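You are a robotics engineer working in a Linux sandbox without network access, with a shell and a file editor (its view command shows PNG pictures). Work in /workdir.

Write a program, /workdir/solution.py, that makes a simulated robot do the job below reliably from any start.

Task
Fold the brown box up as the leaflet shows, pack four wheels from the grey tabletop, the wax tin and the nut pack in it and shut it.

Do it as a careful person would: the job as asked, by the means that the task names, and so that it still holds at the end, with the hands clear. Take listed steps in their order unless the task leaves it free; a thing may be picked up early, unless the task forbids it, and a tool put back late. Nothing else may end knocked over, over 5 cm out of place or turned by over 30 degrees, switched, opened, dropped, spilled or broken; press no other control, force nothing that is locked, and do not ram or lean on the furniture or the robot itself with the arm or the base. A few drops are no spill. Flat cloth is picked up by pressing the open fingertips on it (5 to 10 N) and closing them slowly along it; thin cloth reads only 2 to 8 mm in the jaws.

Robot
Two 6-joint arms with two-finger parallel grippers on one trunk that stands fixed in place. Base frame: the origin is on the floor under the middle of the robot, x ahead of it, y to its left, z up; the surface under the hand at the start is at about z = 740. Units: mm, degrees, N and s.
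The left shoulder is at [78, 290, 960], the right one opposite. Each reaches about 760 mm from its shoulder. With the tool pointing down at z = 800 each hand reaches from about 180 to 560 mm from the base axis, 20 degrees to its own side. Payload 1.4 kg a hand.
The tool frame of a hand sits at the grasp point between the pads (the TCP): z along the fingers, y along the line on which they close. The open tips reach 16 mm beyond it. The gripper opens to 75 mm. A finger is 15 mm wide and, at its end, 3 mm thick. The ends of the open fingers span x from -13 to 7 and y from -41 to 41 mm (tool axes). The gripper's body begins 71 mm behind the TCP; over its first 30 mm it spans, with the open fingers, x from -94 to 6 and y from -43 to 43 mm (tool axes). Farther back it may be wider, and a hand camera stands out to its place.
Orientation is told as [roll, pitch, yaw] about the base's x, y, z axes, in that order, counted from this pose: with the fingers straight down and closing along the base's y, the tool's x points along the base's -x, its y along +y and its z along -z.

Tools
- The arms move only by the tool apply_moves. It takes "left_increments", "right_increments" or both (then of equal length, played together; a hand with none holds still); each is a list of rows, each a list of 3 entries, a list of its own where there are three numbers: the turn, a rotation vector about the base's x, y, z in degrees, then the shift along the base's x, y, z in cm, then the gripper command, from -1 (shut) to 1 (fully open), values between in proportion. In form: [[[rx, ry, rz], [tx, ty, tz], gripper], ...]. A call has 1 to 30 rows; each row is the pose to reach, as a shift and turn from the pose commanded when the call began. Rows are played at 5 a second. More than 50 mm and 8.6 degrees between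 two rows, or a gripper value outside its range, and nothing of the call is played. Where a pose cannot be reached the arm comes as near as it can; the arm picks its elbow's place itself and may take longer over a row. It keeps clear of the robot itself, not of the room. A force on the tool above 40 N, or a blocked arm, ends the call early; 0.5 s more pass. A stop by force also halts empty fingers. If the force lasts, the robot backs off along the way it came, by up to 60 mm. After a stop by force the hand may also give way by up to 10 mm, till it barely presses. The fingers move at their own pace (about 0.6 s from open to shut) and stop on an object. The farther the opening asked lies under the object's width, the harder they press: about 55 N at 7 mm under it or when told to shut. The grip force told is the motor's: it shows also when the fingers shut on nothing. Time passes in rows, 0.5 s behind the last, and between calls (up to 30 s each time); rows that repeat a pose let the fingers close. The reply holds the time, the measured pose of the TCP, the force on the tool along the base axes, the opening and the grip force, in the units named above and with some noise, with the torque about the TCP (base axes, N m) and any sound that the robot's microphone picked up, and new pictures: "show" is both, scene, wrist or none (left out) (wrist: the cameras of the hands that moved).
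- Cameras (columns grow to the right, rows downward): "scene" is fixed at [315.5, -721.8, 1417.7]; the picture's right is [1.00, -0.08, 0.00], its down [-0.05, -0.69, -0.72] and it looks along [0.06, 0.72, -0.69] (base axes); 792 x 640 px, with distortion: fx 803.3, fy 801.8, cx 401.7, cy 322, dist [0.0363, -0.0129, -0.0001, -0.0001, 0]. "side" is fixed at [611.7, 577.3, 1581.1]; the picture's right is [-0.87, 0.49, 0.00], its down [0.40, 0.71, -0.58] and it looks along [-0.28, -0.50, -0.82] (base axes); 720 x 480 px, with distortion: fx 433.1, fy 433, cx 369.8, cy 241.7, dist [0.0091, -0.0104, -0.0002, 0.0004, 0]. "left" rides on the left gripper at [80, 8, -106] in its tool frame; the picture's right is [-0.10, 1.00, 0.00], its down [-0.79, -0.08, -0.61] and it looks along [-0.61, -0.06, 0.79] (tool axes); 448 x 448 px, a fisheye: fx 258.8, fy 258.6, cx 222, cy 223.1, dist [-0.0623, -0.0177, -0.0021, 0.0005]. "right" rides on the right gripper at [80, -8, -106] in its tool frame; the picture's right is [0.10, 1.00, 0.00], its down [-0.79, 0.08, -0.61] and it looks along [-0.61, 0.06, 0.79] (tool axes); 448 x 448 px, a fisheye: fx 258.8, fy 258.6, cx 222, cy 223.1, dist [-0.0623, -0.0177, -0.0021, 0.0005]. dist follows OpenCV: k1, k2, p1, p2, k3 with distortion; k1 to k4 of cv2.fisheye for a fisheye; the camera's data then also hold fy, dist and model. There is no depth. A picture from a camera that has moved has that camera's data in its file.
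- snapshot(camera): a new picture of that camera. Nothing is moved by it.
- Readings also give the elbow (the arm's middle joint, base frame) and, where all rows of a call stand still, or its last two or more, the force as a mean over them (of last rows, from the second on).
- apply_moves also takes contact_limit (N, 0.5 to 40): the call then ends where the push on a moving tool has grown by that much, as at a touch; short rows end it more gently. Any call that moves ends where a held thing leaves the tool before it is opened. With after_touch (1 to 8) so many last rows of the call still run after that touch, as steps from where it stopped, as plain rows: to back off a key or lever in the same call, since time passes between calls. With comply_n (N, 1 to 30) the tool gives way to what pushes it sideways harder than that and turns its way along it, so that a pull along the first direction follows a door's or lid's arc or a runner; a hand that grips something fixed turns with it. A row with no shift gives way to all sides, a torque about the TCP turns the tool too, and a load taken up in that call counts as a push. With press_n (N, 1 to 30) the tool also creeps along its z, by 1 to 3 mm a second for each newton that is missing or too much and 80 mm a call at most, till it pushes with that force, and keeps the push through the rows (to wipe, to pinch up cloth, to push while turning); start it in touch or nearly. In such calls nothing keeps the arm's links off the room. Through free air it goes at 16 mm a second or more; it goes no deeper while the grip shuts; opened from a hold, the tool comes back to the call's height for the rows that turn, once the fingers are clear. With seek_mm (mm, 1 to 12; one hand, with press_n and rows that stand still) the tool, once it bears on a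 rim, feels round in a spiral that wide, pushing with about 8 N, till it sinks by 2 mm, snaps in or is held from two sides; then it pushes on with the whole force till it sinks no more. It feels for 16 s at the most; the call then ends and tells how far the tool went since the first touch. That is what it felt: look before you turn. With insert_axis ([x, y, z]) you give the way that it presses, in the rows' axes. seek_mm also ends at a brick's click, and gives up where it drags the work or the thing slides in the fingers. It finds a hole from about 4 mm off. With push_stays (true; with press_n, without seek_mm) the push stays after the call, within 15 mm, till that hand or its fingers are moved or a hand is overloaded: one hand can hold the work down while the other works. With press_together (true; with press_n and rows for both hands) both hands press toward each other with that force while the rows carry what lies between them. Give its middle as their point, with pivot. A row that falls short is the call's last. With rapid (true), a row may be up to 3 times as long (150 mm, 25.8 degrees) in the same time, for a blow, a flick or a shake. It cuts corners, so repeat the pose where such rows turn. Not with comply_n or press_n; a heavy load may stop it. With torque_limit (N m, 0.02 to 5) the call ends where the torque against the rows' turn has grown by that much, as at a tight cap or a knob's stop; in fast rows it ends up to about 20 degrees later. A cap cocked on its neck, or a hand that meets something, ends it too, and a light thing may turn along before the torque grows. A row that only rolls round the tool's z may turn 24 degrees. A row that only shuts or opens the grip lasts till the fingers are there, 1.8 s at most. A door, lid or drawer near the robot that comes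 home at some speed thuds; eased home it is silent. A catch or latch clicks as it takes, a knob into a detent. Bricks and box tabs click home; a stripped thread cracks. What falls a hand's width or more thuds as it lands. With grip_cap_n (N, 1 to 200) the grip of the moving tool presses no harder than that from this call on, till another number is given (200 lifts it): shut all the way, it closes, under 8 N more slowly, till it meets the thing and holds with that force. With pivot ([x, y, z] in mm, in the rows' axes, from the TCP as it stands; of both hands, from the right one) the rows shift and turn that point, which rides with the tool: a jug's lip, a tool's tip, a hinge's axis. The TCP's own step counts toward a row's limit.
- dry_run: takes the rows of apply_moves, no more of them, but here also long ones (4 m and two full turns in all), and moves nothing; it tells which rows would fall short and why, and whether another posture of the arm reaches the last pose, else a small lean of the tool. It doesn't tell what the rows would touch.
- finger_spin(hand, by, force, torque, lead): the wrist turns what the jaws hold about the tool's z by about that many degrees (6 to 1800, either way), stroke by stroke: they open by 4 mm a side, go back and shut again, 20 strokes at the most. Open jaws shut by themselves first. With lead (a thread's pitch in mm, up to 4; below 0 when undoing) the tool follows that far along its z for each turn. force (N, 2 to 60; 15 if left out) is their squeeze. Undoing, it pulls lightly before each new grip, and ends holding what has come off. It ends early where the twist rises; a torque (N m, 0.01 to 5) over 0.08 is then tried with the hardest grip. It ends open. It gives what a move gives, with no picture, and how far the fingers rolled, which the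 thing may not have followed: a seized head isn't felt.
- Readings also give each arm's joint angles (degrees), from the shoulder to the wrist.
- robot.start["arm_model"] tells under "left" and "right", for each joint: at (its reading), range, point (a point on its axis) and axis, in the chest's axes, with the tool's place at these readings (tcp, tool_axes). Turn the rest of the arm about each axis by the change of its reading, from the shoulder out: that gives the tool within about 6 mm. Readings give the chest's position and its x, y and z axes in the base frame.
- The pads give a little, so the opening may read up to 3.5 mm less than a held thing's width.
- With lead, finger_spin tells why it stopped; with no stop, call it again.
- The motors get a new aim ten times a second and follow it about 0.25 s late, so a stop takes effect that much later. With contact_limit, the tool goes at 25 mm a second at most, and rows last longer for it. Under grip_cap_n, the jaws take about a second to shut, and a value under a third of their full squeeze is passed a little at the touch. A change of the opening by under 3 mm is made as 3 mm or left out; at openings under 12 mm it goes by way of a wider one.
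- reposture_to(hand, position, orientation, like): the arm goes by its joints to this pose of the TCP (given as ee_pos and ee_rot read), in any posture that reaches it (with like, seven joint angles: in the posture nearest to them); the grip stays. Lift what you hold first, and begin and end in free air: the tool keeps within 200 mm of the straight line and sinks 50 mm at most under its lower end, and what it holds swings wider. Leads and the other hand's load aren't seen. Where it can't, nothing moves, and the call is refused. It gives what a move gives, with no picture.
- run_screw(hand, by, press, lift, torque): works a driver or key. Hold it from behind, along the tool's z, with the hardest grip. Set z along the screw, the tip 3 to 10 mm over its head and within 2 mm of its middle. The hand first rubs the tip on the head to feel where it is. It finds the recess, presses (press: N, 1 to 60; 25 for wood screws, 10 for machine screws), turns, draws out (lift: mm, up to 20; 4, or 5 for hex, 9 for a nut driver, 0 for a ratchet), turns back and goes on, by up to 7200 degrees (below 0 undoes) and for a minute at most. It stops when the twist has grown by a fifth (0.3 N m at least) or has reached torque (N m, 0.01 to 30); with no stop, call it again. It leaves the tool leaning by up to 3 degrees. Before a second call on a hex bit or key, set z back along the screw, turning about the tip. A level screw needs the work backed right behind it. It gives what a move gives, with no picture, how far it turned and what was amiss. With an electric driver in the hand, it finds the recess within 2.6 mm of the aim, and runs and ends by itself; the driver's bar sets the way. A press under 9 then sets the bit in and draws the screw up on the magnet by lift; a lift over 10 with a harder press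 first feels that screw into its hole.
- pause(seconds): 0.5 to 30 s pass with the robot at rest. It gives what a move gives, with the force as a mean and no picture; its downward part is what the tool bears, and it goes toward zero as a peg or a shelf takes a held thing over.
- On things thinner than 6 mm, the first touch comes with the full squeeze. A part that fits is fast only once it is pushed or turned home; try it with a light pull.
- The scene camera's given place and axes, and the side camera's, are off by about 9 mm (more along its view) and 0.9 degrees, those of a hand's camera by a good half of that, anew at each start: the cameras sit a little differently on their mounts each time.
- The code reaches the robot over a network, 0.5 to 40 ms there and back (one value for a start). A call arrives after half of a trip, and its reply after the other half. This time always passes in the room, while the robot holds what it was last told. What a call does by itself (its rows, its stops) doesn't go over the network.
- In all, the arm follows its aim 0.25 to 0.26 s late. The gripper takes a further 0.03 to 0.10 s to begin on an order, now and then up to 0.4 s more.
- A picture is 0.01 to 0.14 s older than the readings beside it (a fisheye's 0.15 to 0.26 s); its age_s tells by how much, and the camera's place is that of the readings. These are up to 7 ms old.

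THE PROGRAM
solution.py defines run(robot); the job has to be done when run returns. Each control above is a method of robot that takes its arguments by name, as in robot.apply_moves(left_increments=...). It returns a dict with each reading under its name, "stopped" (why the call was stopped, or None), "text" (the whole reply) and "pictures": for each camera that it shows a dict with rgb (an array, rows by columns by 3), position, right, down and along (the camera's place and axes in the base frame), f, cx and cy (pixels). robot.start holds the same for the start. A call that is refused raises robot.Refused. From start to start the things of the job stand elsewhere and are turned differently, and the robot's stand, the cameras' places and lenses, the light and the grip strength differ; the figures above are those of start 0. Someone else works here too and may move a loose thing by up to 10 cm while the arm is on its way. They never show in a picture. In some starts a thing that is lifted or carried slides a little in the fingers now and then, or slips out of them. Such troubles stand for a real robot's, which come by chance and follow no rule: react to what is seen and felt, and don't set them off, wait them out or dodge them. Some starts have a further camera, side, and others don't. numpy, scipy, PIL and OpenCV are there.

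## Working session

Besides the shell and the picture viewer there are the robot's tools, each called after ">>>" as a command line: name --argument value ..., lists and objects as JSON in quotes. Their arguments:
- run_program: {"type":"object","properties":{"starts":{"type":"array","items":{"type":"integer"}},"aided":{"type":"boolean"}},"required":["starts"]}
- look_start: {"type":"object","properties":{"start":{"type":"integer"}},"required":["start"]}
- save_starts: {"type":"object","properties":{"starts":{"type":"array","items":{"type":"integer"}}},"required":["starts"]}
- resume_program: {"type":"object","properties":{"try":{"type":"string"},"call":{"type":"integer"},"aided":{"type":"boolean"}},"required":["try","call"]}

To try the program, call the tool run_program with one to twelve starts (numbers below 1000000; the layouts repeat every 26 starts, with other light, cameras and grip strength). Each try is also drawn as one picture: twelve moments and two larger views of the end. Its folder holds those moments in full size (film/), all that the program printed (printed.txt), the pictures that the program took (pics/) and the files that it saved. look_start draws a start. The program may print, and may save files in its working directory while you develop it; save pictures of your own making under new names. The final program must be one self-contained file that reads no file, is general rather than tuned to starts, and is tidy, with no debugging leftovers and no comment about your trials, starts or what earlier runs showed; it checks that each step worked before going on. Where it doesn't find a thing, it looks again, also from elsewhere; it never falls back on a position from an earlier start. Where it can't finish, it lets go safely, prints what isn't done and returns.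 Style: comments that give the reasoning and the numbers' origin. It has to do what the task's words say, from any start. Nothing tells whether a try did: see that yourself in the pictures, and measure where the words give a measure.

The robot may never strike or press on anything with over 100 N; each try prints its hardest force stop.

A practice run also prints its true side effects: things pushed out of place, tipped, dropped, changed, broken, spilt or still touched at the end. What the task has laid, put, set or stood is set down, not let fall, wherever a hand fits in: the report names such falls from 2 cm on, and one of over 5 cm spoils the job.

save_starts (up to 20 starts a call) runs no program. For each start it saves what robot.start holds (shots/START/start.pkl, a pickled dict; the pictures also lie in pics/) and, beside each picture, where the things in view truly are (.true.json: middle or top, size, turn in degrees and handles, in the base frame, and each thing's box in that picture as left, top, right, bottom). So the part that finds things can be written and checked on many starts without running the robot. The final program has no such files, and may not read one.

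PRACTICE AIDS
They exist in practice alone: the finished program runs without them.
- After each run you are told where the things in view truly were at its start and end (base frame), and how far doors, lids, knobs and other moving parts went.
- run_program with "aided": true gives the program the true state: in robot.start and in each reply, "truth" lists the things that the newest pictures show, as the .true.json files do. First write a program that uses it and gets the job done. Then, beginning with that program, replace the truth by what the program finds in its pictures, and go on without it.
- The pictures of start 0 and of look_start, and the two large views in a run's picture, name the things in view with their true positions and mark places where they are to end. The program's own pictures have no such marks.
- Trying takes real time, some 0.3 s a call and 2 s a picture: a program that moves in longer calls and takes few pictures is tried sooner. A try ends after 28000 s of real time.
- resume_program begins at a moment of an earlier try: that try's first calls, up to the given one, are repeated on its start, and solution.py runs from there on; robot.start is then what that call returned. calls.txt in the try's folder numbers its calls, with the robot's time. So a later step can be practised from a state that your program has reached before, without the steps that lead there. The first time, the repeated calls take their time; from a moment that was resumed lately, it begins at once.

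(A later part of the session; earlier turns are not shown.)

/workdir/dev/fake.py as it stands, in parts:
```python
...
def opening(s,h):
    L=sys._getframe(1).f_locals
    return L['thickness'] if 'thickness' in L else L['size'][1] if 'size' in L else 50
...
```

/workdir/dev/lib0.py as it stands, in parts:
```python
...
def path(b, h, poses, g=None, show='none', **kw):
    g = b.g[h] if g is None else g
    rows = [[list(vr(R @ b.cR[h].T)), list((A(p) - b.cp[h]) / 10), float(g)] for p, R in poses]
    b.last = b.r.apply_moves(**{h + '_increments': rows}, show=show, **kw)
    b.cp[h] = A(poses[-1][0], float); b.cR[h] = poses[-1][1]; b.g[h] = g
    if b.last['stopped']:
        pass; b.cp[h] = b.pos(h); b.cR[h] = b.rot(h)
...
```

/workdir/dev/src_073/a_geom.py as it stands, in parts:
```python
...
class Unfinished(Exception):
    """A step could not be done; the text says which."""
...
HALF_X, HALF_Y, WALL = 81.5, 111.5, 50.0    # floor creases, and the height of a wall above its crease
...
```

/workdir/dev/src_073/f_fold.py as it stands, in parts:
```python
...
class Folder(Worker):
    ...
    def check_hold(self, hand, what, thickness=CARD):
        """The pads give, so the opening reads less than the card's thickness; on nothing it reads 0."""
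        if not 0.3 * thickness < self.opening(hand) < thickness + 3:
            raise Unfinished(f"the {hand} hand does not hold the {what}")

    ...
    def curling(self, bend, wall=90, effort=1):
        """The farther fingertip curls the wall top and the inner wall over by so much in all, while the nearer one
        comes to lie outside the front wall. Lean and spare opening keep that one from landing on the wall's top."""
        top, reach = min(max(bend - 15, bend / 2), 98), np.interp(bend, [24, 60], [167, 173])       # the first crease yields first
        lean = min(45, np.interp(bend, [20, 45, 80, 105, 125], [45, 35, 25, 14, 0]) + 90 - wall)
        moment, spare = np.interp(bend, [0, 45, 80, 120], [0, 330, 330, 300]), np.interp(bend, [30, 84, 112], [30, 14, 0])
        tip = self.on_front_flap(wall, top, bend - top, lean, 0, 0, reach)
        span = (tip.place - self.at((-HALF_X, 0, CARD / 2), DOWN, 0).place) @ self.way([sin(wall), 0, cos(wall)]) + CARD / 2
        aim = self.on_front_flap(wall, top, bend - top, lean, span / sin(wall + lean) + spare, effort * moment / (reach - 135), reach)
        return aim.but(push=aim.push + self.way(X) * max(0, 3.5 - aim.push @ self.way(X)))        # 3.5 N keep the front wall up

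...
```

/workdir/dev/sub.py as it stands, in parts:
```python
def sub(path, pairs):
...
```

```bash
cd /workdir; grep -h -A1 -E "hold_front:" runs/074_*/trace.txt | grep -E "pinch|relax" | sed -E 's/.* (w[0-9]+).*/\1/' | sort | uniq -c; grep -n "check_hold\|self.pinch\|self.follow" src/*.py; for r in runs/074_*; do echo $r; grep -c "" $r/calls.txt; cat $r/printed.txt | head; done; cat dev/dbg.py | head -120
```

```text
     12 w8
     44 w9
src/f_fold.py:67:    def check_hold(self, hand, what, thickness=CARD):
src/f_fold.py:80:        self.check_hold(hand, what, thickness)
src/f_fold.py:90:        self.check_hold(hand, crease)
src/f_fold.py:137:        self.pinch("left", "front wall", DOUBLE_WALL, force=force)
src/f_fold.py:177:        self.pinch(side, side + " side")
src/f_fold.py:227:        self.pinch("right", "right back ear")
src/f_fold.py:259:        self.pinch("left", "left side")
src/f_fold.py:373:        self.follow("left", [self.curling(bend, angle, 0) for angle in steps(wall, 90)])
src/f_fold.py:382:        self.follow("left", [self.curling(bend) for bend in range(24, 61, 12) if bend > start])
src/f_fold.py:384:        self.follow("left", [self.curling(bend) for bend in range(72, 121, 12) if bend > start - 12], ways=Z)
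src/f_fold.py:385:        self.follow("left", [astride(36, 24, 10), astride(31, 19, 8)], most=18, ways=Z)
src/f_fold.py:389:        self.check_hold("left", "front wall", DOUBLE_WALL)
src/f_fold.py:448:        self.pinch("right", "lid flap")
src/f_fold.py:478:        self.pinch("right", name, relax=False)
src/f_fold.py:480:        self.check_hold("right", name)
src/f_fold.py:493:        self.pinch("right", "lid flap", relax=False)
src/f_fold.py:496:        self.check_hold("right", "lid flap")
src/f_fold.py:526:        self.follow("right", closing, most=9, hold=None)
src/f_fold.py:528:        self.follow("right", [on_lid(90, 74, 5)], most=9, hold=None)
runs/074_start121
632
ALL DONE 1387.0
runs/074_start2002
413
trying again, since the nut pack is not between the jaws
trying again, since the left hand does not hold the front wall
trying again, since the left hand does not hold the front wall
trying again, since the left hand does not hold the front wall
trying again, since the left hand does not hold the front wall
FAILED fold and lock the front wall it did not work in 4 tries
runs/074_start2007
627
ALL DONE 1373.1
runs/074_start2011
638
ALL DONE 1377.0
runs/074_start2020
631
trying again, since the wax tin is no longer where it was seen
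ALL DONE 1379.2
runs/074_start3001
629
trying again, since the wheel is not between the jaws
ALL DONE 1393.4
runs/074_start3002
651
ALL DONE 1427.0
runs/074_start3004
801
trying again, since the wax tin is no longer where it was seen
trying again, since the left hand does not hold the front wall
ALL DONE 1651.6

# ======== dev helpers
import pickle, time, sys, traceback
np.set_printoptions(precision=1, suppress=True, linewidth=200)
SHORT={'right side':'sR','left side':'sL','right front ear':'feR','left front ear':'feL','right back ear':'beR','left back ear':'beL','front wall':'F','wall top':'T','inner wall':'I','back wall':'B','lid':'L','right lid wing':'wR','left lid wing':'wL','lid flap':'fl'}
def finger_edges(opening):
    behind = np.arange(0, 66, 1.5); thick = np.interp(behind, [0, 25, 65], [3, 6.5, 23])
    return np.vstack([np.c_[x + 0 * behind, s * (opening / 2 + y * thick), TIP[2] - behind] for x in (6.7, -13 - behind) for y in (0, 1) for s in (1, -1)])
def truth(reply):
    out={}
    for t in reply.get('truth',[]):
        if t['name']=='brown box': out['box']=(*t['centre'],(t['yaw']+270)%360-180,t['tilt'])
        elif 'now' in t: out[t['name'][10:]]=t['now']
    T={t['name'][10:]:t for t in reply.get('truth',[])}
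    if 'box' in out and not out['box'][4] and 'back wall' not in out:
        Q=turn(out['box'][3]*Z); o=A(out['box'][:3]); loc=lambda p:(A(p)-o)@Q-[81.5,0,.5]
        if 'lid' in T: p=loc(T['lid']['pivot']); out['back wall']=np.degrees(np.arctan2(p[2],p[0]))
    return out
def tstr(reply):
    return ' '.join('%s=%s'%(SHORT.get(k,k), ('%.0f'%v) if k!='box' else ','.join('%.0f'%a for a in v)) for k,v in truth(reply).items() if k=='box' or abs(v)>=1.5 and not(k in QUIET and abs(v-90)<8))
def odd(r):
    return [l[:200] for l in r['text'].split('\n') if l.strip() and not l.startswith(('time','stops so far','left_','right_','left joints','right joints','chest','truth')) and 'png' not in l and 'icture' not in l]
_print=print
def print(*a,loud=False,**k):
    line=' '.join(map(str,a))
    if FAKE or loud or line.startswith(('SAVED','FAILED','ALL DONE','trying','while')): _print(line[:230])
    if not FAKE: open('trace.txt','a').write(line+'\n')
fmt=lambda v:','.join('%.0f'%x for x in v)
SHARE=[0]; _fit=Belief.fit
def _spyfit(s,v): SHARE[0]=_fit(s,v); return SHARE[0]
Belief.fit=_spyfit
FAULT=None; FAKE=False; QUIET=(); STATE=None; STATES={}; TRACE={}; STOP=None
SKIP=('go','roll','pinch','travel','draw_back','braced','follow','both','touch','withdraw','go_home','look_from','<lambda>','<listcomp>')
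class Spy:
    "passes calls on; keeps the newest truth and counts the calls"
    def __init__(s,robot): s.r=robot; s.start=robot.start; s.Refused=robot.Refused; s.t={}; s.things=[]; s.when=None
    def __getattr__(s,name):
        def call(**kw):
            r=getattr(s.r,name)(**kw)
            if r.get('pictures') and r.get('truth'):
                s.t.update(truth(r)); s.things=[t for t in r['truth'] if t['name'] in KINDS]
            return r
        return call
class Dev(Job):
    trace=0
    def __init__(s,robot,state=None):
        robot=robot if FAKE else Spy(robot)
        Job.__init__(s,robot); s.r=robot; s.b=s.belief; s.h=s.hands; s.n=0
        if state:
            s.b.__dict__.update(state['b']); s.__dict__.update(state.get('j',{})); s.h.stopped=set(state.get('stopped',())); s.h.clicks=state.get('clicks',0)
            for h in SIGN:
                a=s.h.arms[h]; a.command,a.joints,a.lead,d=state[h]; a.aim=Aim(**d)
    def state(s):
        return {'b':s.b.__dict__,'stopped':s.h.stopped,'clicks':s.h.clicks,'j':{k:v for k,v in s.__dict__.items() if k not in('r','b','h','belief','hands','trace','n','tried_grips','carried')},**{h:(a.command,a.joints,a.lead,a.aim.__dict__) for h,a in s.h.arms.items()}}
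    def save(s,name):
        if FAKE: return
        s.h.reply=s.r.pause(seconds=0.5); pickle.dump(s.state(),open(name+'.pkl','wb')); open('saved.txt','a').write('SAVED %s t %s\n'%(name,s.h.reply['time']))
    def rep(s,h,tag=''):
        Q,o=s.b.box(); a=s.h.aim(h); r=s.h.reply
        print(tag,h[0],fmt((a.place-o)@Q),'d',fmt((s.h.place(h,a.point)-a.place)@Q),'F',fmt(A(r[h+'_ft_force'])@Q),'w%.0f'%r[h+'_opening'],tstr(r) if r['pictures'] else '', *odd(r))
    def log(s):
        s.n+=1; pickle.dump((s.b.__dict__,s.h.reply),open('log%02d.pkl'%s.n,'wb'))
    def both(s,paths,**kw):
        f=sys._getframe(1)
        while f.f_code.co_name in SKIP: f=f.f_back
        trace=TRACE.get(f.f_code.co_name,s.trace)
        if trace>1 and kw.get('show','none')=='none': kw['show']='scene' if trace==2 else 'both'
        if FAULT and not FAKE and not s.__dict__.get('faulted') and FAULT(s,f,paths): s.faulted=1; raise Unfinished('PROVOKED')
        err=None
        try: Job.both(s,paths,**kw)
        except Unfinished as e: err=e
        if FAKE:
            s.r.report(s,paths,f)
            if err: raise err
            return
        if trace>1: s.log()
        if trace or err or odd(s.h.reply):
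            for h in list(paths)[:1 if trace else 2]: s.rep(h,'  %d %s:%d'%(s.n,f.f_code.co_name[:10],f.f_lineno))
        if err: raise err
    def go_home(s,hand):
        stopped=hand in s.h.stopped
        if stopped and not FAKE:
            s.h.stopped.remove(hand); Job.go_home(s,hand); s.h.stopped.add(hand); m=s.miss(hand)
            if np.linalg.norm(m)>3: print('  resync',hand,m)
        Job.go_home(s,hand)
    def observe(s,*a,**k):
        x=s.b.x.copy(); before=s.b.angles()
        if not FAKE: s.r.t={}; s.h.reply={**s.h.reply,'pictures':{}}
        track=s.b.track
        def spy(views,*aa,**kk):
            if not FAKE:
                s.n+=1; pickle.dump((dict(x=s.b.x,cov=s.b.cov),[{k:v for k,v in w.__dict__.items() if k in('name','picture','joints','opening','mount')} for w in views],s.b.table_colours,s.r.t),open('obs%02d.pkl'%s.n,'wb'))
                return track(views,*aa,**kk)
            return 1
        s.b.track=spy
        err=None
        try: views=Job.observe(s,*a,**k)
        except Unfinished as e: err=e
        finally: del s.b.track
        if FAKE: return views
        t=s.r.t; an=s.b.angles()
        print(' ',s.n,'OBS',fmt(x[POSE]),'->',fmt(s.b.x[POSE]),'err',s.b.x[POSE]-A(t['box'])[[0,1,3]] if 'box' in t else None,'%.0f%%'%(100*SHARE[0]),
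              ' '.join('%s=%.0f/%s'%(SHORT[k],an[k],'%.0f'%t[k] if k in t else '?') for k in an if (k in t and abs(t[k]-an[k])>4) or abs(before[k]-an[k])>4 or k in (a[1] if len(a)>1 else ())))
        if err: raise err
        return views
    def contents(s):
        c=Job.contents(s); print('  inside',[(t.name[:3],fmt(s.in_box(t.place)[:2]),int(t.doubt)) for t in c]); return c
    def pick(s,thing,things,*a):
        if not FAKE: print('  pick',thing.name,fmt(thing.place[:2]),fmt(s.plan_grip(thing,things,*a)))
        return Job.pick(s,thing,things,*a)
    def set_down(s,hand,aim):
        Job.set_down(s,hand,aim); short=0
        if not FAKE: s.h.reply=s.r.apply_moves(**{hand+'_increments':[[[0,0,0],[0,0,0],s.h.aim(hand).opening/37.5-1]]},show='wrist')
        if not FAKE and s.r.things:
            t=min(s.r.things,key=lambda t:np.linalg.norm(A(t['centre'][:2])-aim.place[:2]))
            print('  set',t['name'],fmt(aim.place[:2]),'err',fmt(A(t['centre'][:2])-aim.place[:2]),'z',t['centre'][2],'tilt',t['tilt'],'short %.1f'%short,'slid',fmt(aim.point-gripping(Z,0,20,0).point))
        return short
def run(robot):
    STATE=pickle.loads(STATES[min(STATES,key=lambda t:abs(t-robot.start['time']))]) if STATES and robot.start['time']>0 else None
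    d=Dev(robot,STATE); first=STATE['j']['stage']-('laid' not in STATE['j']) if STATE else 0; t0=time.time()
```

```bash
cd /workdir; cat > /tmp/e.py <<'EOF'
import sys; sys.path.insert(0,'dev')
from sub import sub
sub('src/f_fold.py',[
('''        """The pads give, so the opening reads less than the card's thickness; on nothing it reads 0."""
        if not 0.3 * thickness < self.opening(hand) < thickness + 3:''',
'''        """The pads give, so the opening reads up to 3.5 mm less than the card's thickness; on nothing it reads 0."""
        if not max(0.3 * thickness, thickness - 5) < self.opening(hand) < thickness + 3:'''),
('''        comes to lie outside the front wall. Lean and spare opening keep that one from landing on the wall's top."""
        top, reach = min(max(bend - 15, bend / 2), 98), np.interp(bend, [24, 60], [167, 173])       # the first crease yields first
        lean = min(45, np.interp(bend, [20, 45, 80, 105, 125], [45, 35, 25, 14, 0]) + 90 - wall)
        moment, spare = np.interp(bend, [0, 45, 80, 120], [0, 330, 330, 300]), np.interp(bend, [30, 84, 112], [30, 14, 0])
''',
'''        comes to lie outside the front wall. The lean keeps that one below the wall's top. Once the flap is near level,
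        the hand slides inward by the spare opening, so that has to be well under the 13 mm left to the flap's edge."""
        top, reach = min(max(bend - 15, bend / 2), 98), np.interp(bend, [24, 60], [167, 173])       # the first crease yields first
        lean = min(45, np.interp(bend, [20, 45, 84, 108, 125], [45, 35, 28, 18, 0]) + 90 - wall)
        moment, spare = np.interp(bend, [0, 45, 80, 120], [0, 330, 330, 300]), np.interp(bend, [30, 60, 84, 108], [30, 14, 4, 0])
'''),
('''if bend > start - 12], ways=Z)
''','''if bend > start - 12], ways=Z)
        if self.opening("left") > WALL:                     # the flap stands edge on between the jaws
            raise Unfinished("the left fingers have slid off the front wall's flap")
'''),
])
EOF
python3 /tmp/e.py; cat mk.sh
./mk.sh 'Dev.trace=1; TRACE={"roll_front_wall":2,"raise_sprung_wall":2}; STOP=7'; sed -n 120,150p dev/dbg.py; timeout 500 python3 dev/fake.py "[0,2]" 6 2>&1 | tail -20
```

```text
#!/bin/bash
# mk.sh 'python settings' [RUN STATE]... : build solution.py for dev; embeds these states (chosen by the robot's time) and prints the calls to resume from
cat src/[a-y]_*.py dev/dbg.py > solution.py
if [ -f "$1" ]; then cat "$1" >> solution.py; else echo "$1" >> solution.py; fi
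shift
python3 - "$@" <<'P'
import sys,glob,base64,re
a=sys.argv[1:]
for name,st in zip(a[::2],a[1::2]):
    run=(glob.glob('runs/'+name)+sorted(glob.glob('runs/%s*'%name)))[0]
    t=re.search(r'SAVED %s t ([\d.]+)'%st,open((glob.glob(run+'/saved.txt')+[run+'/printed.txt'])[0]).read()).group(1)
    open('solution.py','a').write('\nimport base64\nSTATES[%s]=base64.b64decode(%r)\n'%(t,base64.b64encode(open(f'{run}/{st}.pkl','rb').read())))
    print(run,t,[l[:50] for l in open(run+'/calls.txt') if re.search(r'\b%s\b'%re.escape(t),l[:40])])
P
python3 -m py_compile solution.py
    d=Dev(robot,STATE); first=STATE['j']['stage']-('laid' not in STATE['j']) if STATE else 0; t0=time.time()
    for i,(name,step) in enumerate(d.plan()):
        if i<first: continue
        if STOP is not None and i>=STOP: break
        d.stage=i
        if i>first: d.save('s%d'%i)
        print('== %d %s (real %.0f)'%(i,name,time.time()-t0))
        try: step()
        except Unfinished as e:
            print('FAILED',name,e); d.let_go(); return
        except Exception:
            print(traceback.format_exc()[-220:],loud=True); print(traceback.format_exc()); print('FAILED',name); return
        if i==0 and not FAKE: print('  box',d.b.x[POSE],'true',d.r.t.get('box'),'errors',d.b.joint_error('left'),d.b.joint_error('right'))
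    d.stage=i+(STOP is None); d.save('s%d'%d.stage); print('ALL DONE',d.h.reply['time'])
    press:1448 ['left'] {'table': 2}
    lift_back_ear:1615 ['right'] {'box': 3}
    raise_left_side:1660 ['left'] {'body': 4}
    raise_left_side:1661 ['left'] {'body': 9}
    raise_left_side:1663 ['left'] {'body': 10}
    set_side:1600 ['left'] {'body': 5}
    set_side:1602 ['left'] {'body': -1}
    raise_front_wall:1761 ['left'] {'body': 2}
    raise_front_wall:1762 ['left'] {'body': 9}
 t=475 calls=215
start 2 [391.0, -73.0, -10.0]
   wheel 338,185 0,340,20 -> 330,240 -13
   wheel 236,221 3,340,-8 -> 290,320 20
   wheel 209,109 4,340,-8 -> 390,320 -27
   wax tin 295,-365 0,310,20 -> 335,-410 -22
    press:1448 ['left'] {'table': -6}
    raise_right_side:1634 ['left'] {'table': 7}
    raise_front_wall:1761 ['left'] {'body': 2}
    raise_front_wall:1762 ['left'] {'body': 9}
 t=452 calls=208
```

>>> run_program --starts '[2002,3004,2011,2020,121,3005,3006,3008,3009,3010,3012,3013]' --aided true

```text
start 2002: the program ran to its end; ended at 557 s after 272 calls; force stops 0; side effects: none; picture: runs/075_start2002/film.png
truly, at the start (base frame, mm): brown box middle [312.0, -48.0, 741.0], turned -90.0 degrees; wheel middle [309.0, 181.0, 754.0], turned -95.0 degrees; brown box inside top [314.0, -48.0, 743.0], turned -90.0 degrees; wheel middle [390.0, 189.0, 754.0], turned -74.0 degrees; wheel middle [267.0, 294.0, 754.0], turned -56.0 degrees; wheel middle [378.0, 306.0, 754.0], turned -37.0 degrees; wax tin middle [333.0, -263.0, 753.0], turned 174.0 degrees; nut pack middle [447.0, -338.0, 751.0], turned -146.0 degrees; brown box front wall middle [206.0, -47.0, 741.0], turned to -0.0 degrees (shut 90.0, open 0.0); brown box left side middle [313.0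, 88.0, 741.0], turned to 0.0 degrees (shut 90.0, open 0.0); brown box wall top middle [178.0, -47.0, 741.0], turned to -0.0 degrees (shut 90.0, open 0.0); brown box left front ear middle [205.0, 89.0, 741.0], turned to -0.0 degrees (shut 90.0, open 0.0); brown box inner wall middle [151.0, -47.0, 741.0], turned to -0.0 degrees (shut 90.0, open 0.0); brown box right side middle [312.0, -184.0, 741.0], turned to 0.0 degrees (shut 90.0, open 0.0); brown box right front ear middle [205.0, -183.0, 741.0], turned to -0.0 degrees (shut 90.0, open 0.0); brown box left back ear middle [418.0, 88.0, 741.0], turned to 0.0 degrees (shut 90.0, open 0.0)
truly, at the end (base frame, mm): brown box middle [441.0, -73.0, 742.0], turned -142.0 degrees; wheel middle [456.0, 239.0, 754.0], turned -63.0 degrees; brown box inside top [442.0, -75.0, 743.0], turned -142.0 degrees; wheel middle [318.0, 378.0, 754.0], turned -23.0 degrees; wheel middle [267.0, 294.0, 754.0], turned -56.0 degrees; wheel middle [378.0, 306.0, 754.0], turned -37.0 degrees; wax tin middle [341.0, -410.0, 753.0], turned 142.0 degrees; nut pack middle [438.0, -407.0, 751.0], turned -106.0 degrees; brown box right back ear middle [416.0, -226.0, 766.0], turned to -2.3 degrees (shut 90.0, open 0.0); brown box right lid wing middle [470.0, -317.0, 742.0], turned to 1.2 degrees (shut 90.0, open 0.0); brown box wall top middle [393.0, -11.0, 791.0], turned to 90.4 degrees (shut 90.0, open 0.0); brown box right side middle [352.0, -142.0, 766.0], turned to 89.3 degrees (shut 90.0, open 0.0); brown box front wall middle [391.0, -9.0, 766.0], turned to 89.4 degrees (shut 90.0, open 0.0); brown box inner wall middle [395.0, -14.0, 766.0], turned to 88.7 degrees (shut 90.0, open 0.0); brown box back wall middle [506.0, -157.0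, 742.0], turned to -0.0 degrees (shut 90.0, open 0.0); brown box left side middle [529.0, -5.0, 766.0], turned to 89.3 degrees (shut 90.0, open 0.0)
truly, parts that move: brown box front wall turns from 90 (shut) to 0 (open) degrees: -0 at the start, -0 to 91.4 on the way, 89.4 at the end; brown box left side turns from 90 (shut) to 0 (open) degrees: 0 at the start, 0 to 139 on the way, 89.3 at the end; brown box wall top turns from 90 (shut) to 0 (open) degrees: -0 at the start, -0 to 92.8 on the way, 90.4 at the end; brown box left front ear turns from 90 (shut) to 0 (open) degrees: -0 at the start, -6.7 to 157.2 on the way, 89.6 at the end; brown box inner wall turns from 90 (shut) to 0 (open) degrees: -0 at the start, -0 to 111.8 on the way, 88.7 at the end; brown box right side turns from 90 (shut) to 0 (open) degrees: 0 at the start, 0 to 140.7 on the way, 89.3 at the end; brown box right front ear turns from 90 (shut) to 0 (open) degrees: -0 at the start, -9.9 to 156.7 on the way, 89.6 at the end; brown box left back ear turns from 90 (shut) to 0 (open) degrees: 0 at the start, -6.8 to 1.4 on the way, -0.9 at the end
ALL DONE 556.9

start 3004: the program ran to its end; ended at 568 s after 280 calls; force stops 0; side effects: none; picture: runs/075_start3004/film.png
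truly, at the start (base frame, mm): brown box middle [385.0, -47.0, 741.0], turned -87.0 degrees; wheel middle [429.0, 190.0, 754.0], turned -25.0 degrees; brown box inside top [387.0, -47.0, 743.0], turned -87.0 degrees; wheel middle [419.0, 325.0, 754.0], turned -67.0 degrees; wheel middle [323.0, 283.0, 754.0], turned -86.0 degrees; wheel middle [254.0, 176.0, 754.0], turned -104.0 degrees; wax tin middle [265.0, -263.0, 753.0], turned -103.0 degrees; nut pack middle [306.0, -368.0, 751.0], turned -23.0 degrees; brown box right front ear middle [285.0, -189.0, 741.0], turned to -0.0 degrees (shut 90.0, open 0.0); brown box front wall middle [279.0, -53.0, 741.0], turned to -0.0 degrees (shut 90.0, open 0.0); brown box wall top middle [251.0, -55.0, 741.0], turned to -0.0 degrees (shut 90.0, open 0.0); brown box left side middle [377.0, 89.0, 741.0], turned to 0.0 degrees (shut 90.0, open 0.0); brown box right side middle [393.0, -183.0, 741.0], turned to 0.0 degrees (shut 90.0, open 0.0); brown box inner wall middle [224.0, -56.0, 741.0], turned to -0.0 degrees (shut 90.0, open 0.0); brown box left front ear middle [270.0, 82.0, 741.0], turned to -0.0 degrees (shut 90.0, open 0.0); brown box left back ear middle [483.0, 94.0, 741.0], turned to 0.0 degrees (shut 90.0, open 0.0)
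truly, at the end (base frame, mm): brown box middle [425.0, -64.0, 742.0], turned -140.0 degrees; wheel middle [436.0, 244.0, 754.0], turned -29.0 degrees; brown box inside top [426.0, -65.0, 743.0], turned -140.0 degrees; wheel middle [276.0, 367.0, 754.0], turned 25.0 degrees; wheel middle [323.0, 283.0, 754.0], turned -86.0 degrees; wax tin middle [410.0, -402.0, 753.0], turned 172.0 degrees; nut pack middle [330.0, -442.0, 751.0], turned -119.0 degrees; wheel middle [419.0, 325.0, 754.0], turned -67.0 degrees; brown box right back ear middle [406.0, -217.0, 766.0], turned to -2.4 degrees (shut 90.0, open 0.0); brown box right lid wing middle [463.0, -306.0, 742.0], turned to 1.2 degrees (shut 90.0, open 0.0); brown box wall top middle [375.0, -3.0, 791.0], turned to 90.5 degrees (shut 90.0, open 0.0); brown box right side middle [339.0, -135.0, 766.0], turned to 89.3 degrees (shut 90.0, open 0.0); brown box front wall middle [373.0, -1.0, 766.0], turned to 89.4 degrees (shut 90.0, open 0.0); brown box inner wall middle [378.0, -6.0, 766.0], turned to 88.7 degrees (shut 90.0, open 0.0); brown box left side middle [511.0, 7.0, 766.0], turned to 89.3 degrees (shut 90.0, open 0.0); brown box back wall middle [493.0, -146.0, 742.0], turned to -0.0 degrees (shut 90.0, open 0.0)
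truly, parts that move: brown box right front ear turns from 90 (shut) to 0 (open) degrees: -0 at the start, -10.1 to 158.3 on the way, 89.6 at the end; brown box front wall turns from 90 (shut) to 0 (open) degrees: -0 at the start, -0 to 91.4 on the way, 89.4 at the end; brown box wall top turns from 90 (shut) to 0 (open) degrees: -0 at the start, -0 to 90.5 on the way, 90.5 at the end; brown box left side turns from 90 (shut) to 0 (open) degrees: 0 at the start, 0 to 138.7 on the way, 89.3 at the end; brown box right side turns from 90 (shut) to 0 (open) degrees: 0 at the start, 0 to 140.8 on the way, 89.3 at the end; brown box inner wall turns from 90 (shut) to 0 (open) degrees: -0 at the start, -0 to 111.2 on the way, 88.7 at the end; brown box left front ear turns from 90 (shut) to 0 (open) degrees: -0 at the start, -6.2 to 158.1 on the way, 89.6 at the end; brown box left back ear turns from 90 (shut) to 0 (open) degrees: 0 at the start, -6.3 to 1.4 on the way, -1 at the end
ALL DONE 567.6

start 2011: the program ran to its end; ended at 590 s after 290 calls; force stops 0; side effects: none; picture: runs/075_start2011/film.png
truly, at the start (base frame, mm): brown box middle [359.0, -108.0, 741.0], turned -114.0 degrees; wheel middle [587.0, 22.0, 754.0], turned -83.0 degrees; brown box inside top [361.0, -109.0, 743.0], turned -114.0 degrees; wheel middle [390.0, 258.0, 754.0], turned -83.0 degrees; wheel middle [395.0, 110.0, 754.0], turned -98.0 degrees; wheel middle [506.0, 192.0, 754.0], turned -45.0 degrees; wax tin middle [314.0, -350.0, 753.0], turned 40.0 degrees; nut pack middle [491.0, -391.0, 751.0], turned 65.0 degrees; brown box left front ear middle [317.0, 60.0, 741.0], turned to -0.0 degrees (shut 90.0, open 0.0); brown box right side middle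 [303.0, -232.0, 741.0], turned to 0.0 degrees (shut 90.0, open 0.0); brown box right back ear middle [400.0, -276.0, 741.0], turned to 0.0 degrees (shut 90.0, open 0.0); brown box left side middle [415.0, 16.0, 741.0], turned to 0.0 degrees (shut 90.0, open 0.0); brown box back wall middle [456.0, -152.0, 741.0], turned to -0.0 degrees (shut 90.0, open 0.0); brown box right front ear middle [205.0, -188.0, 741.0], turned to -0.0 degrees (shut 90.0, open 0.0); brown box front wall middle [262.0, -65.0, 741.0], turned to -0.0 degrees (shut 90.0, open 0.0); brown box wall top middle [237.0, -53.0, 741.0], turned to -0.0 degrees (shut 90.0, open 0.0)
truly, at the end (base frame, mm): brown box middle [447.0, -66.0, 742.0], turned -141.0 degrees; wheel middle [293.0, 240.0, 754.0], turned -128.0 degrees; brown box inside top [448.0, -67.0, 743.0], turned -141.0 degrees; wheel middle [412.0, 363.0, 754.0], turned -46.0 degrees; wheel middle [312.0, 344.0, 754.0], turned -39.0 degrees; wheel middle [390.0, 258.0, 754.0], turned -83.0 degrees; wax tin middle [347.0, -403.0, 753.0], turned 59.0 degrees; nut pack middle [447.0, -401.0, 751.0], turned 75.0 degrees; brown box right back ear middle [427.0, -219.0, 766.0], turned to -0.8 degrees (shut 90.0, open 0.0); brown box right lid wing middle [483.0, -309.0, 742.0], turned to 1.0 degrees (shut 90.0, open 0.0); brown box wall top middle [398.0, -5.0, 790.0], turned to 92.0 degrees (shut 90.0, open 0.0); brown box right side middle [361.0, -137.0, 766.0], turned to 89.5 degrees (shut 90.0, open 0.0); brown box front wall middle [396.0, -3.0, 766.0], turned to 89.4 degrees (shut 90.0, open 0.0); brown box inner wall middle [400.0, -8.0, 766.0], turned to 87.2 degrees (shut 90.0, open 0.0); brown box back wall middle [515.0, -148.0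, 742.0], turned to -0.0 degrees (shut 90.0, open 0.0); brown box left side middle [534.0, 5.0, 766.0], turned to 89.5 degrees (shut 90.0, open 0.0)
truly, parts that move: brown box left front ear turns from 90 (shut) to 0 (open) degrees: -0 at the start, -6.1 to 154.3 on the way, 89.6 at the end; brown box right side turns from 90 (shut) to 0 (open) degrees: 0 at the start, 0 to 140.1 on the way, 89.5 at the end; brown box right back ear turns from 90 (shut) to 0 (open) degrees: 0 at the start, -10.5 to 50.1 on the way, -0.8 at the end; brown box left side turns from 90 (shut) to 0 (open) degrees: 0 at the start, 0 to 138.6 on the way, 89.5 at the end; brown box back wall turns from 90 (shut) to 0 (open) degrees: -0 at the start, -0.7 to 2.9 on the way, -0 at the end; brown box right front ear turns from 90 (shut) to 0 (open) degrees: -0 at the start, -8.6 to 156.8 on the way, 89.6 at the end; brown box front wall turns from 90 (shut) to 0 (open) degrees: -0 at the start, -0 to 91.4 on the way, 89.4 at the end; brown box wall top turns from 90 (shut) to 0 (open) degrees: -0 at the start, -0 to 92 on the way, 92 at the end
ALL DONE 590.0

start 2020: the program ran to its end; ended at 548 s after 265 calls; force stops 0; side effects: none; picture: runs/075_start2020/film.png
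truly, at the start (base frame, mm): brown box middle [318.0, -8.0, 741.0], turned -89.0 degrees; wheel middle [461.0, 366.0, 754.0], turned -66.0 degrees; brown box inside top [320.0, -8.0, 743.0], turned -89.0 degrees; wheel middle [317.0, 309.0, 754.0], turned -54.0 degrees; wheel middle [265.0, 203.0, 754.0], turned -77.0 degrees; wheel middle [468.0, 241.0, 754.0], turned -55.0 degrees; wax tin middle [308.0, -276.0, 753.0], turned 166.0 degrees; nut pack middle [397.0, -317.0, 751.0], turned 1.0 degrees; brown box left side middle [315.0, 129.0, 741.0], turned to 0.0 degrees (shut 90.0, open 0.0); brown box front wall middle [212.0, -10.0, 741.0], turned to -0.0 degrees (shut 90.0, open 0.0); brown box left back ear middle [420.0, 131.0, 741.0], turned to 0.0 degrees (shut 90.0, open 0.0); brown box right side middle [321.0, -144.0, 741.0], turned to 0.0 degrees (shut 90.0, open 0.0); brown box right front ear middle [214.0, -146.0, 741.0], turned to -0.0 degrees (shut 90.0, open 0.0); brown box wall top middle [184.0, -11.0, 741.0], turned to -0.0 degrees (shut 90.0, open 0.0); brown box inner wall middle [156.0, -11.0, 741.0], turned to -0.0 degrees (shut 90.0, open 0.0); brown box left front ear middle [207.0, 126.0, 741.0], turned to -0.0 degrees (shut 90.0, open 0.0)
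truly, at the end (base frame, mm): brown box middle [433.0, -55.0, 742.0], turned -140.0 degrees; wheel middle [273.0, 411.0, 754.0], turned 48.0 degrees; brown box inside top [434.0, -56.0, 743.0], turned -140.0 degrees; wheel middle [317.0, 309.0, 754.0], turned -54.0 degrees; wheel middle [468.0, 241.0, 754.0], turned -55.0 degrees; wax tin middle [343.0, -453.0, 753.0], turned 94.0 degrees; nut pack middle [399.0, -390.0, 751.0], turned 73.0 degrees; wheel middle [461.0, 366.0, 754.0], turned -66.0 degrees; brown box right back ear middle [415.0, -208.0, 766.0], turned to -2.1 degrees (shut 90.0, open 0.0); brown box right lid wing middle [473.0, -297.0, 742.0], turned to 1.2 degrees (shut 90.0, open 0.0); brown box wall top middle [382.0, 5.0, 790.0], turned to 93.7 degrees (shut 90.0, open 0.0); brown box right side middle [348.0, -127.0, 766.0], turned to 89.7 degrees (shut 90.0, open 0.0); brown box front wall middle [380.0, 7.0, 766.0], turned to 89.4 degrees (shut 90.0, open 0.0); brown box inner wall middle [385.0, 2.0, 766.0], turned to 85.5 degrees (shut 90.0, open 0.0); brown box left side middle [518.0, 17.0, 766.0], turned to 89.7 degrees (shut 90.0, open 0.0); brown box back wall middle [502.0, -136.0, 742.0], turned to -0.0 degrees (shut 90.0, open 0.0)
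truly, parts that move: brown box left side turns from 90 (shut) to 0 (open) degrees: 0 at the start, 0 to 138.1 on the way, 89.7 at the end; brown box front wall turns from 90 (shut) to 0 (open) degrees: -0 at the start, -0 to 91.4 on the way, 89.4 at the end; brown box left back ear turns from 90 (shut) to 0 (open) degrees: 0 at the start, -5.5 to 1 on the way, -0.8 at the end; brown box right side turns from 90 (shut) to 0 (open) degrees: 0 at the start, 0 to 140.4 on the way, 89.7 at the end; brown box right front ear turns from 90 (shut) to 0 (open) degrees: -0 at the start, -9.2 to 156.2 on the way, 89.6 at the end; brown box wall top turns from 90 (shut) to 0 (open) degrees: -0 at the start, -0 to 93.7 on the way, 93.7 at the end; brown box inner wall turns from 90 (shut) to 0 (open) degrees: -0 at the start, -0 to 110.1 on the way, 85.5 at the end; brown box left front ear turns from 90 (shut) to 0 (open) degrees: -0 at the start, -5.3 to 156.5 on the way, 89.6 at the end
ALL DONE 548.2

start 121: the program ran to its end; ended at 596 s after 290 calls; force stops 0; side effects: none; picture: runs/075_start121/film.png
truly, at the start (base frame, mm): brown box middle [313.0, -52.0, 741.0], turned -94.0 degrees; wheel middle [466.0, 158.0, 754.0], turned -65.0 degrees; brown box inside top [314.0, -52.0, 743.0], turned -94.0 degrees; wheel middle [347.0, 165.0, 754.0], turned -89.0 degrees; wheel middle [471.0, 325.0, 754.0], turned -57.0 degrees; wheel middle [368.0, 261.0, 754.0], turned -99.0 degrees; wax tin middle [321.0, -308.0, 753.0], turned 71.0 degrees; nut pack middle [429.0, -270.0, 751.0], turned 140.0 degrees; brown box right side middle [304.0, -188.0, 741.0], turned to 0.0 degrees (shut 90.0, open 0.0); brown box left side middle [321.0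, 84.0, 741.0], turned to 0.0 degrees (shut 90.0, open 0.0); brown box right front ear middle [197.0, -181.0, 741.0], turned to -0.0 degrees (shut 90.0, open 0.0); brown box right back ear middle [410.0, -195.0, 741.0], turned to 0.0 degrees (shut 90.0, open 0.0); brown box front wall middle [207.0, -46.0, 741.0], turned to -0.0 degrees (shut 90.0, open 0.0); brown box back wall middle [419.0, -59.0, 741.0], turned to -0.0 degrees (shut 90.0, open 0.0); brown box left back ear middle [427.0, 77.0, 741.0], turned to 0.0 degrees (shut 90.0, open 0.0); brown box wall top middle [179.0, -44.0, 741.0], turned to -0.0 degrees (shut 90.0, open 0.0)
truly, at the end (base frame, mm): brown box middle [437.0, -71.0, 742.0], turned -141.0 degrees; wheel middle [452.0, 238.0, 754.0], turned -54.0 degrees; brown box inside top [438.0, -73.0, 743.0], turned -141.0 degrees; wheel middle [291.0, 319.0, 754.0], turned -15.0 degrees; wheel middle [471.0, 325.0, 754.0], turned -57.0 degrees; wheel middle [368.0, 261.0, 754.0], turned -99.0 degrees; wax tin middle [339.0, -408.0, 753.0], turned 80.0 degrees; nut pack middle [436.0, -407.0, 751.0], turned -106.0 degrees; brown box right back ear middle [415.0, -224.0, 766.0], turned to -2.4 degrees (shut 90.0, open 0.0); brown box right lid wing middle [470.0, -314.0, 742.0], turned to 1.2 degrees (shut 90.0, open 0.0); brown box wall top middle [388.0, -10.0, 790.0], turned to 92.8 degrees (shut 90.0, open 0.0); brown box front wall middle [386.0, -7.0, 766.0], turned to 89.4 degrees (shut 90.0, open 0.0); brown box right side middle [350.0, -141.0, 766.0], turned to 89.5 degrees (shut 90.0, open 0.0); brown box inner wall middle [391.0, -13.0, 766.0], turned to 86.4 degrees (shut 90.0, open 0.0); brown box left side middle [524.0, -2.0,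 766.0], turned to 89.5 degrees (shut 90.0, open 0.0); brown box back wall middle [503.0, -155.0, 742.0], turned to -0.0 degrees (shut 90.0, open 0.0)
truly, parts that move: brown box right side turns from 90 (shut) to 0 (open) degrees: 0 at the start, 0 to 141.4 on the way, 89.5 at the end; brown box left side turns from 90 (shut) to 0 (open) degrees: 0 at the start, 0 to 139 on the way, 89.5 at the end; brown box right front ear turns from 90 (shut) to 0 (open) degrees: -0 at the start, -11.3 to 157 on the way, 89.6 at the end; brown box right back ear turns from 90 (shut) to 0 (open) degrees: 0 at the start, -13.4 to 45.2 on the way, -2.4 at the end; brown box front wall turns from 90 (shut) to 0 (open) degrees: -0 at the start, -0 to 91.4 on the way, 89.4 at the end; brown box back wall turns from 90 (shut) to 0 (open) degrees: -0 at the start, -0.4 to 4.3 on the way, -0 at the end; brown box left back ear turns from 90 (shut) to 0 (open) degrees: 0 at the start, -6.8 to 1.4 on the way, -0.9 at the end; brown box wall top turns from 90 (shut) to 0 (open) degrees: -0 at the start, -0 to 93.2 on the way, 92.8 at the end
trying again, since the wheel is not between the jaws
ALL DONE 595.9

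start 3005: the program ran to its end; ended at 565 s after 274 calls; force stops 0; side effects: none; picture: runs/075_start3005/film.png
truly, at the start (base frame, mm): brown box middle [314.0, -47.0, 741.0], turned -78.0 degrees; wheel middle [492.0, 292.0, 754.0], turned -46.0 degrees; brown box inside top [316.0, -46.0, 743.0], turned -78.0 degrees; wheel middle [388.0, 302.0, 754.0], turned -71.0 degrees; wheel middle [317.0, 185.0, 754.0], turned -72.0 degrees; wheel middle [465.0, 195.0, 754.0], turned -56.0 degrees; wax tin middle [373.0, -273.0, 753.0], turned 117.0 degrees; nut pack middle [593.0, -316.0, 751.0], turned -70.0 degrees; brown box right side middle [344.0, -180.0, 741.0], turned to 0.0 degrees (shut 90.0, open 0.0); brown box front wall middle [211.0, -69.0, 741.0], turned to -0.0 degrees (shut 90.0, open 0.0); brown box back wall middle [418.0, -24.0, 741.0], turned to -0.0 degrees (shut 90.0, open 0.0); brown box right front ear middle [239.0, -203.0, 741.0], turned to -0.0 degrees (shut 90.0, open 0.0); brown box wall top middle [183.0, -75.0, 741.0], turned to -0.0 degrees (shut 90.0, open 0.0); brown box right back ear middle [447.0, -157.0, 741.0], turned to 0.0 degrees (shut 90.0, open 0.0); brown box inner wall middle [157.0, -81.0, 741.0], turned to -0.0 degrees (shut 90.0, open 0.0); brown box left side middle [285.0, 86.0, 741.0], turned to 0.0 degrees (shut 90.0, open 0.0)
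truly, at the end (base frame, mm): brown box middle [438.0, -87.0, 742.0], turned -144.0 degrees; wheel middle [294.0, 275.0, 754.0], turned -96.0 degrees; brown box inside top [439.0, -88.0, 743.0], turned -144.0 degrees; wheel middle [319.0, 374.0, 754.0], turned -9.0 degrees; wheel middle [388.0, 302.0, 754.0], turned -71.0 degrees; wax tin middle [376.0, -418.0, 753.0], turned 88.0 degrees; nut pack middle [430.0, -497.0, 751.0], turned -117.0 degrees; wheel middle [492.0, 292.0, 754.0], turned -46.0 degrees; brown box right back ear middle [409.0, -238.0, 766.0], turned to -2.4 degrees (shut 90.0, open 0.0); brown box right lid wing middle [460.0, -331.0, 742.0], turned to 1.1 degrees (shut 90.0, open 0.0); brown box right side middle [348.0, -152.0, 766.0], turned to 89.7 degrees (shut 90.0, open 0.0); brown box wall top middle [392.0, -23.0, 790.0], turned to 93.8 degrees (shut 90.0, open 0.0); brown box front wall middle [390.0, -20.0, 766.0], turned to 89.4 degrees (shut 90.0, open 0.0); brown box inner wall middle [394.0, -26.0, 766.0], turned to 85.3 degrees (shut 90.0, open 0.0); brown box back wall middle [501.0, -173.0, 742.0], turned to -0.0 degrees (shut 90.0, open 0.0); brown box lid middle [560.0, -254.0, 741.0], turned to 0.0 degrees (shut 90.0, open 0.0)
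truly, parts that move: brown box right side turns from 90 (shut) to 0 (open) degrees: 0 at the start, 0 to 141.9 on the way, 89.7 at the end; brown box front wall turns from 90 (shut) to 0 (open) degrees: -0 at the start, -1.9 to 91.4 on the way, 89.4 at the end; brown box back wall turns from 90 (shut) to 0 (open) degrees: -0 at the start, -1.3 to 4.4 on the way, -0 at the end; brown box right front ear turns from 90 (shut) to 0 (open) degrees: -0 at the start, -12.4 to 156.1 on the way, 89.6 at the end; brown box wall top turns from 90 (shut) to 0 (open) degrees: -0 at the start, -0.4 to 96.3 on the way, 93.8 at the end; brown box right back ear turns from 90 (shut) to 0 (open) degrees: 0 at the start, -14.5 to 44 on the way, -2.4 at the end; brown box inner wall turns from 90 (shut) to 0 (open) degrees: -0 at the start, -0.2 to 110.8 on the way, 85.3 at the end; brown box left side turns from 90 (shut) to 0 (open) degrees: 0 at the start, 0 to 137.8 on the way, 89.7 at the end
ALL DONE 565.5

start 3006: the program ran to its end; ended at 591 s after 285 calls; force stops 0; side effects: none; picture: runs/075_start3006/film.png
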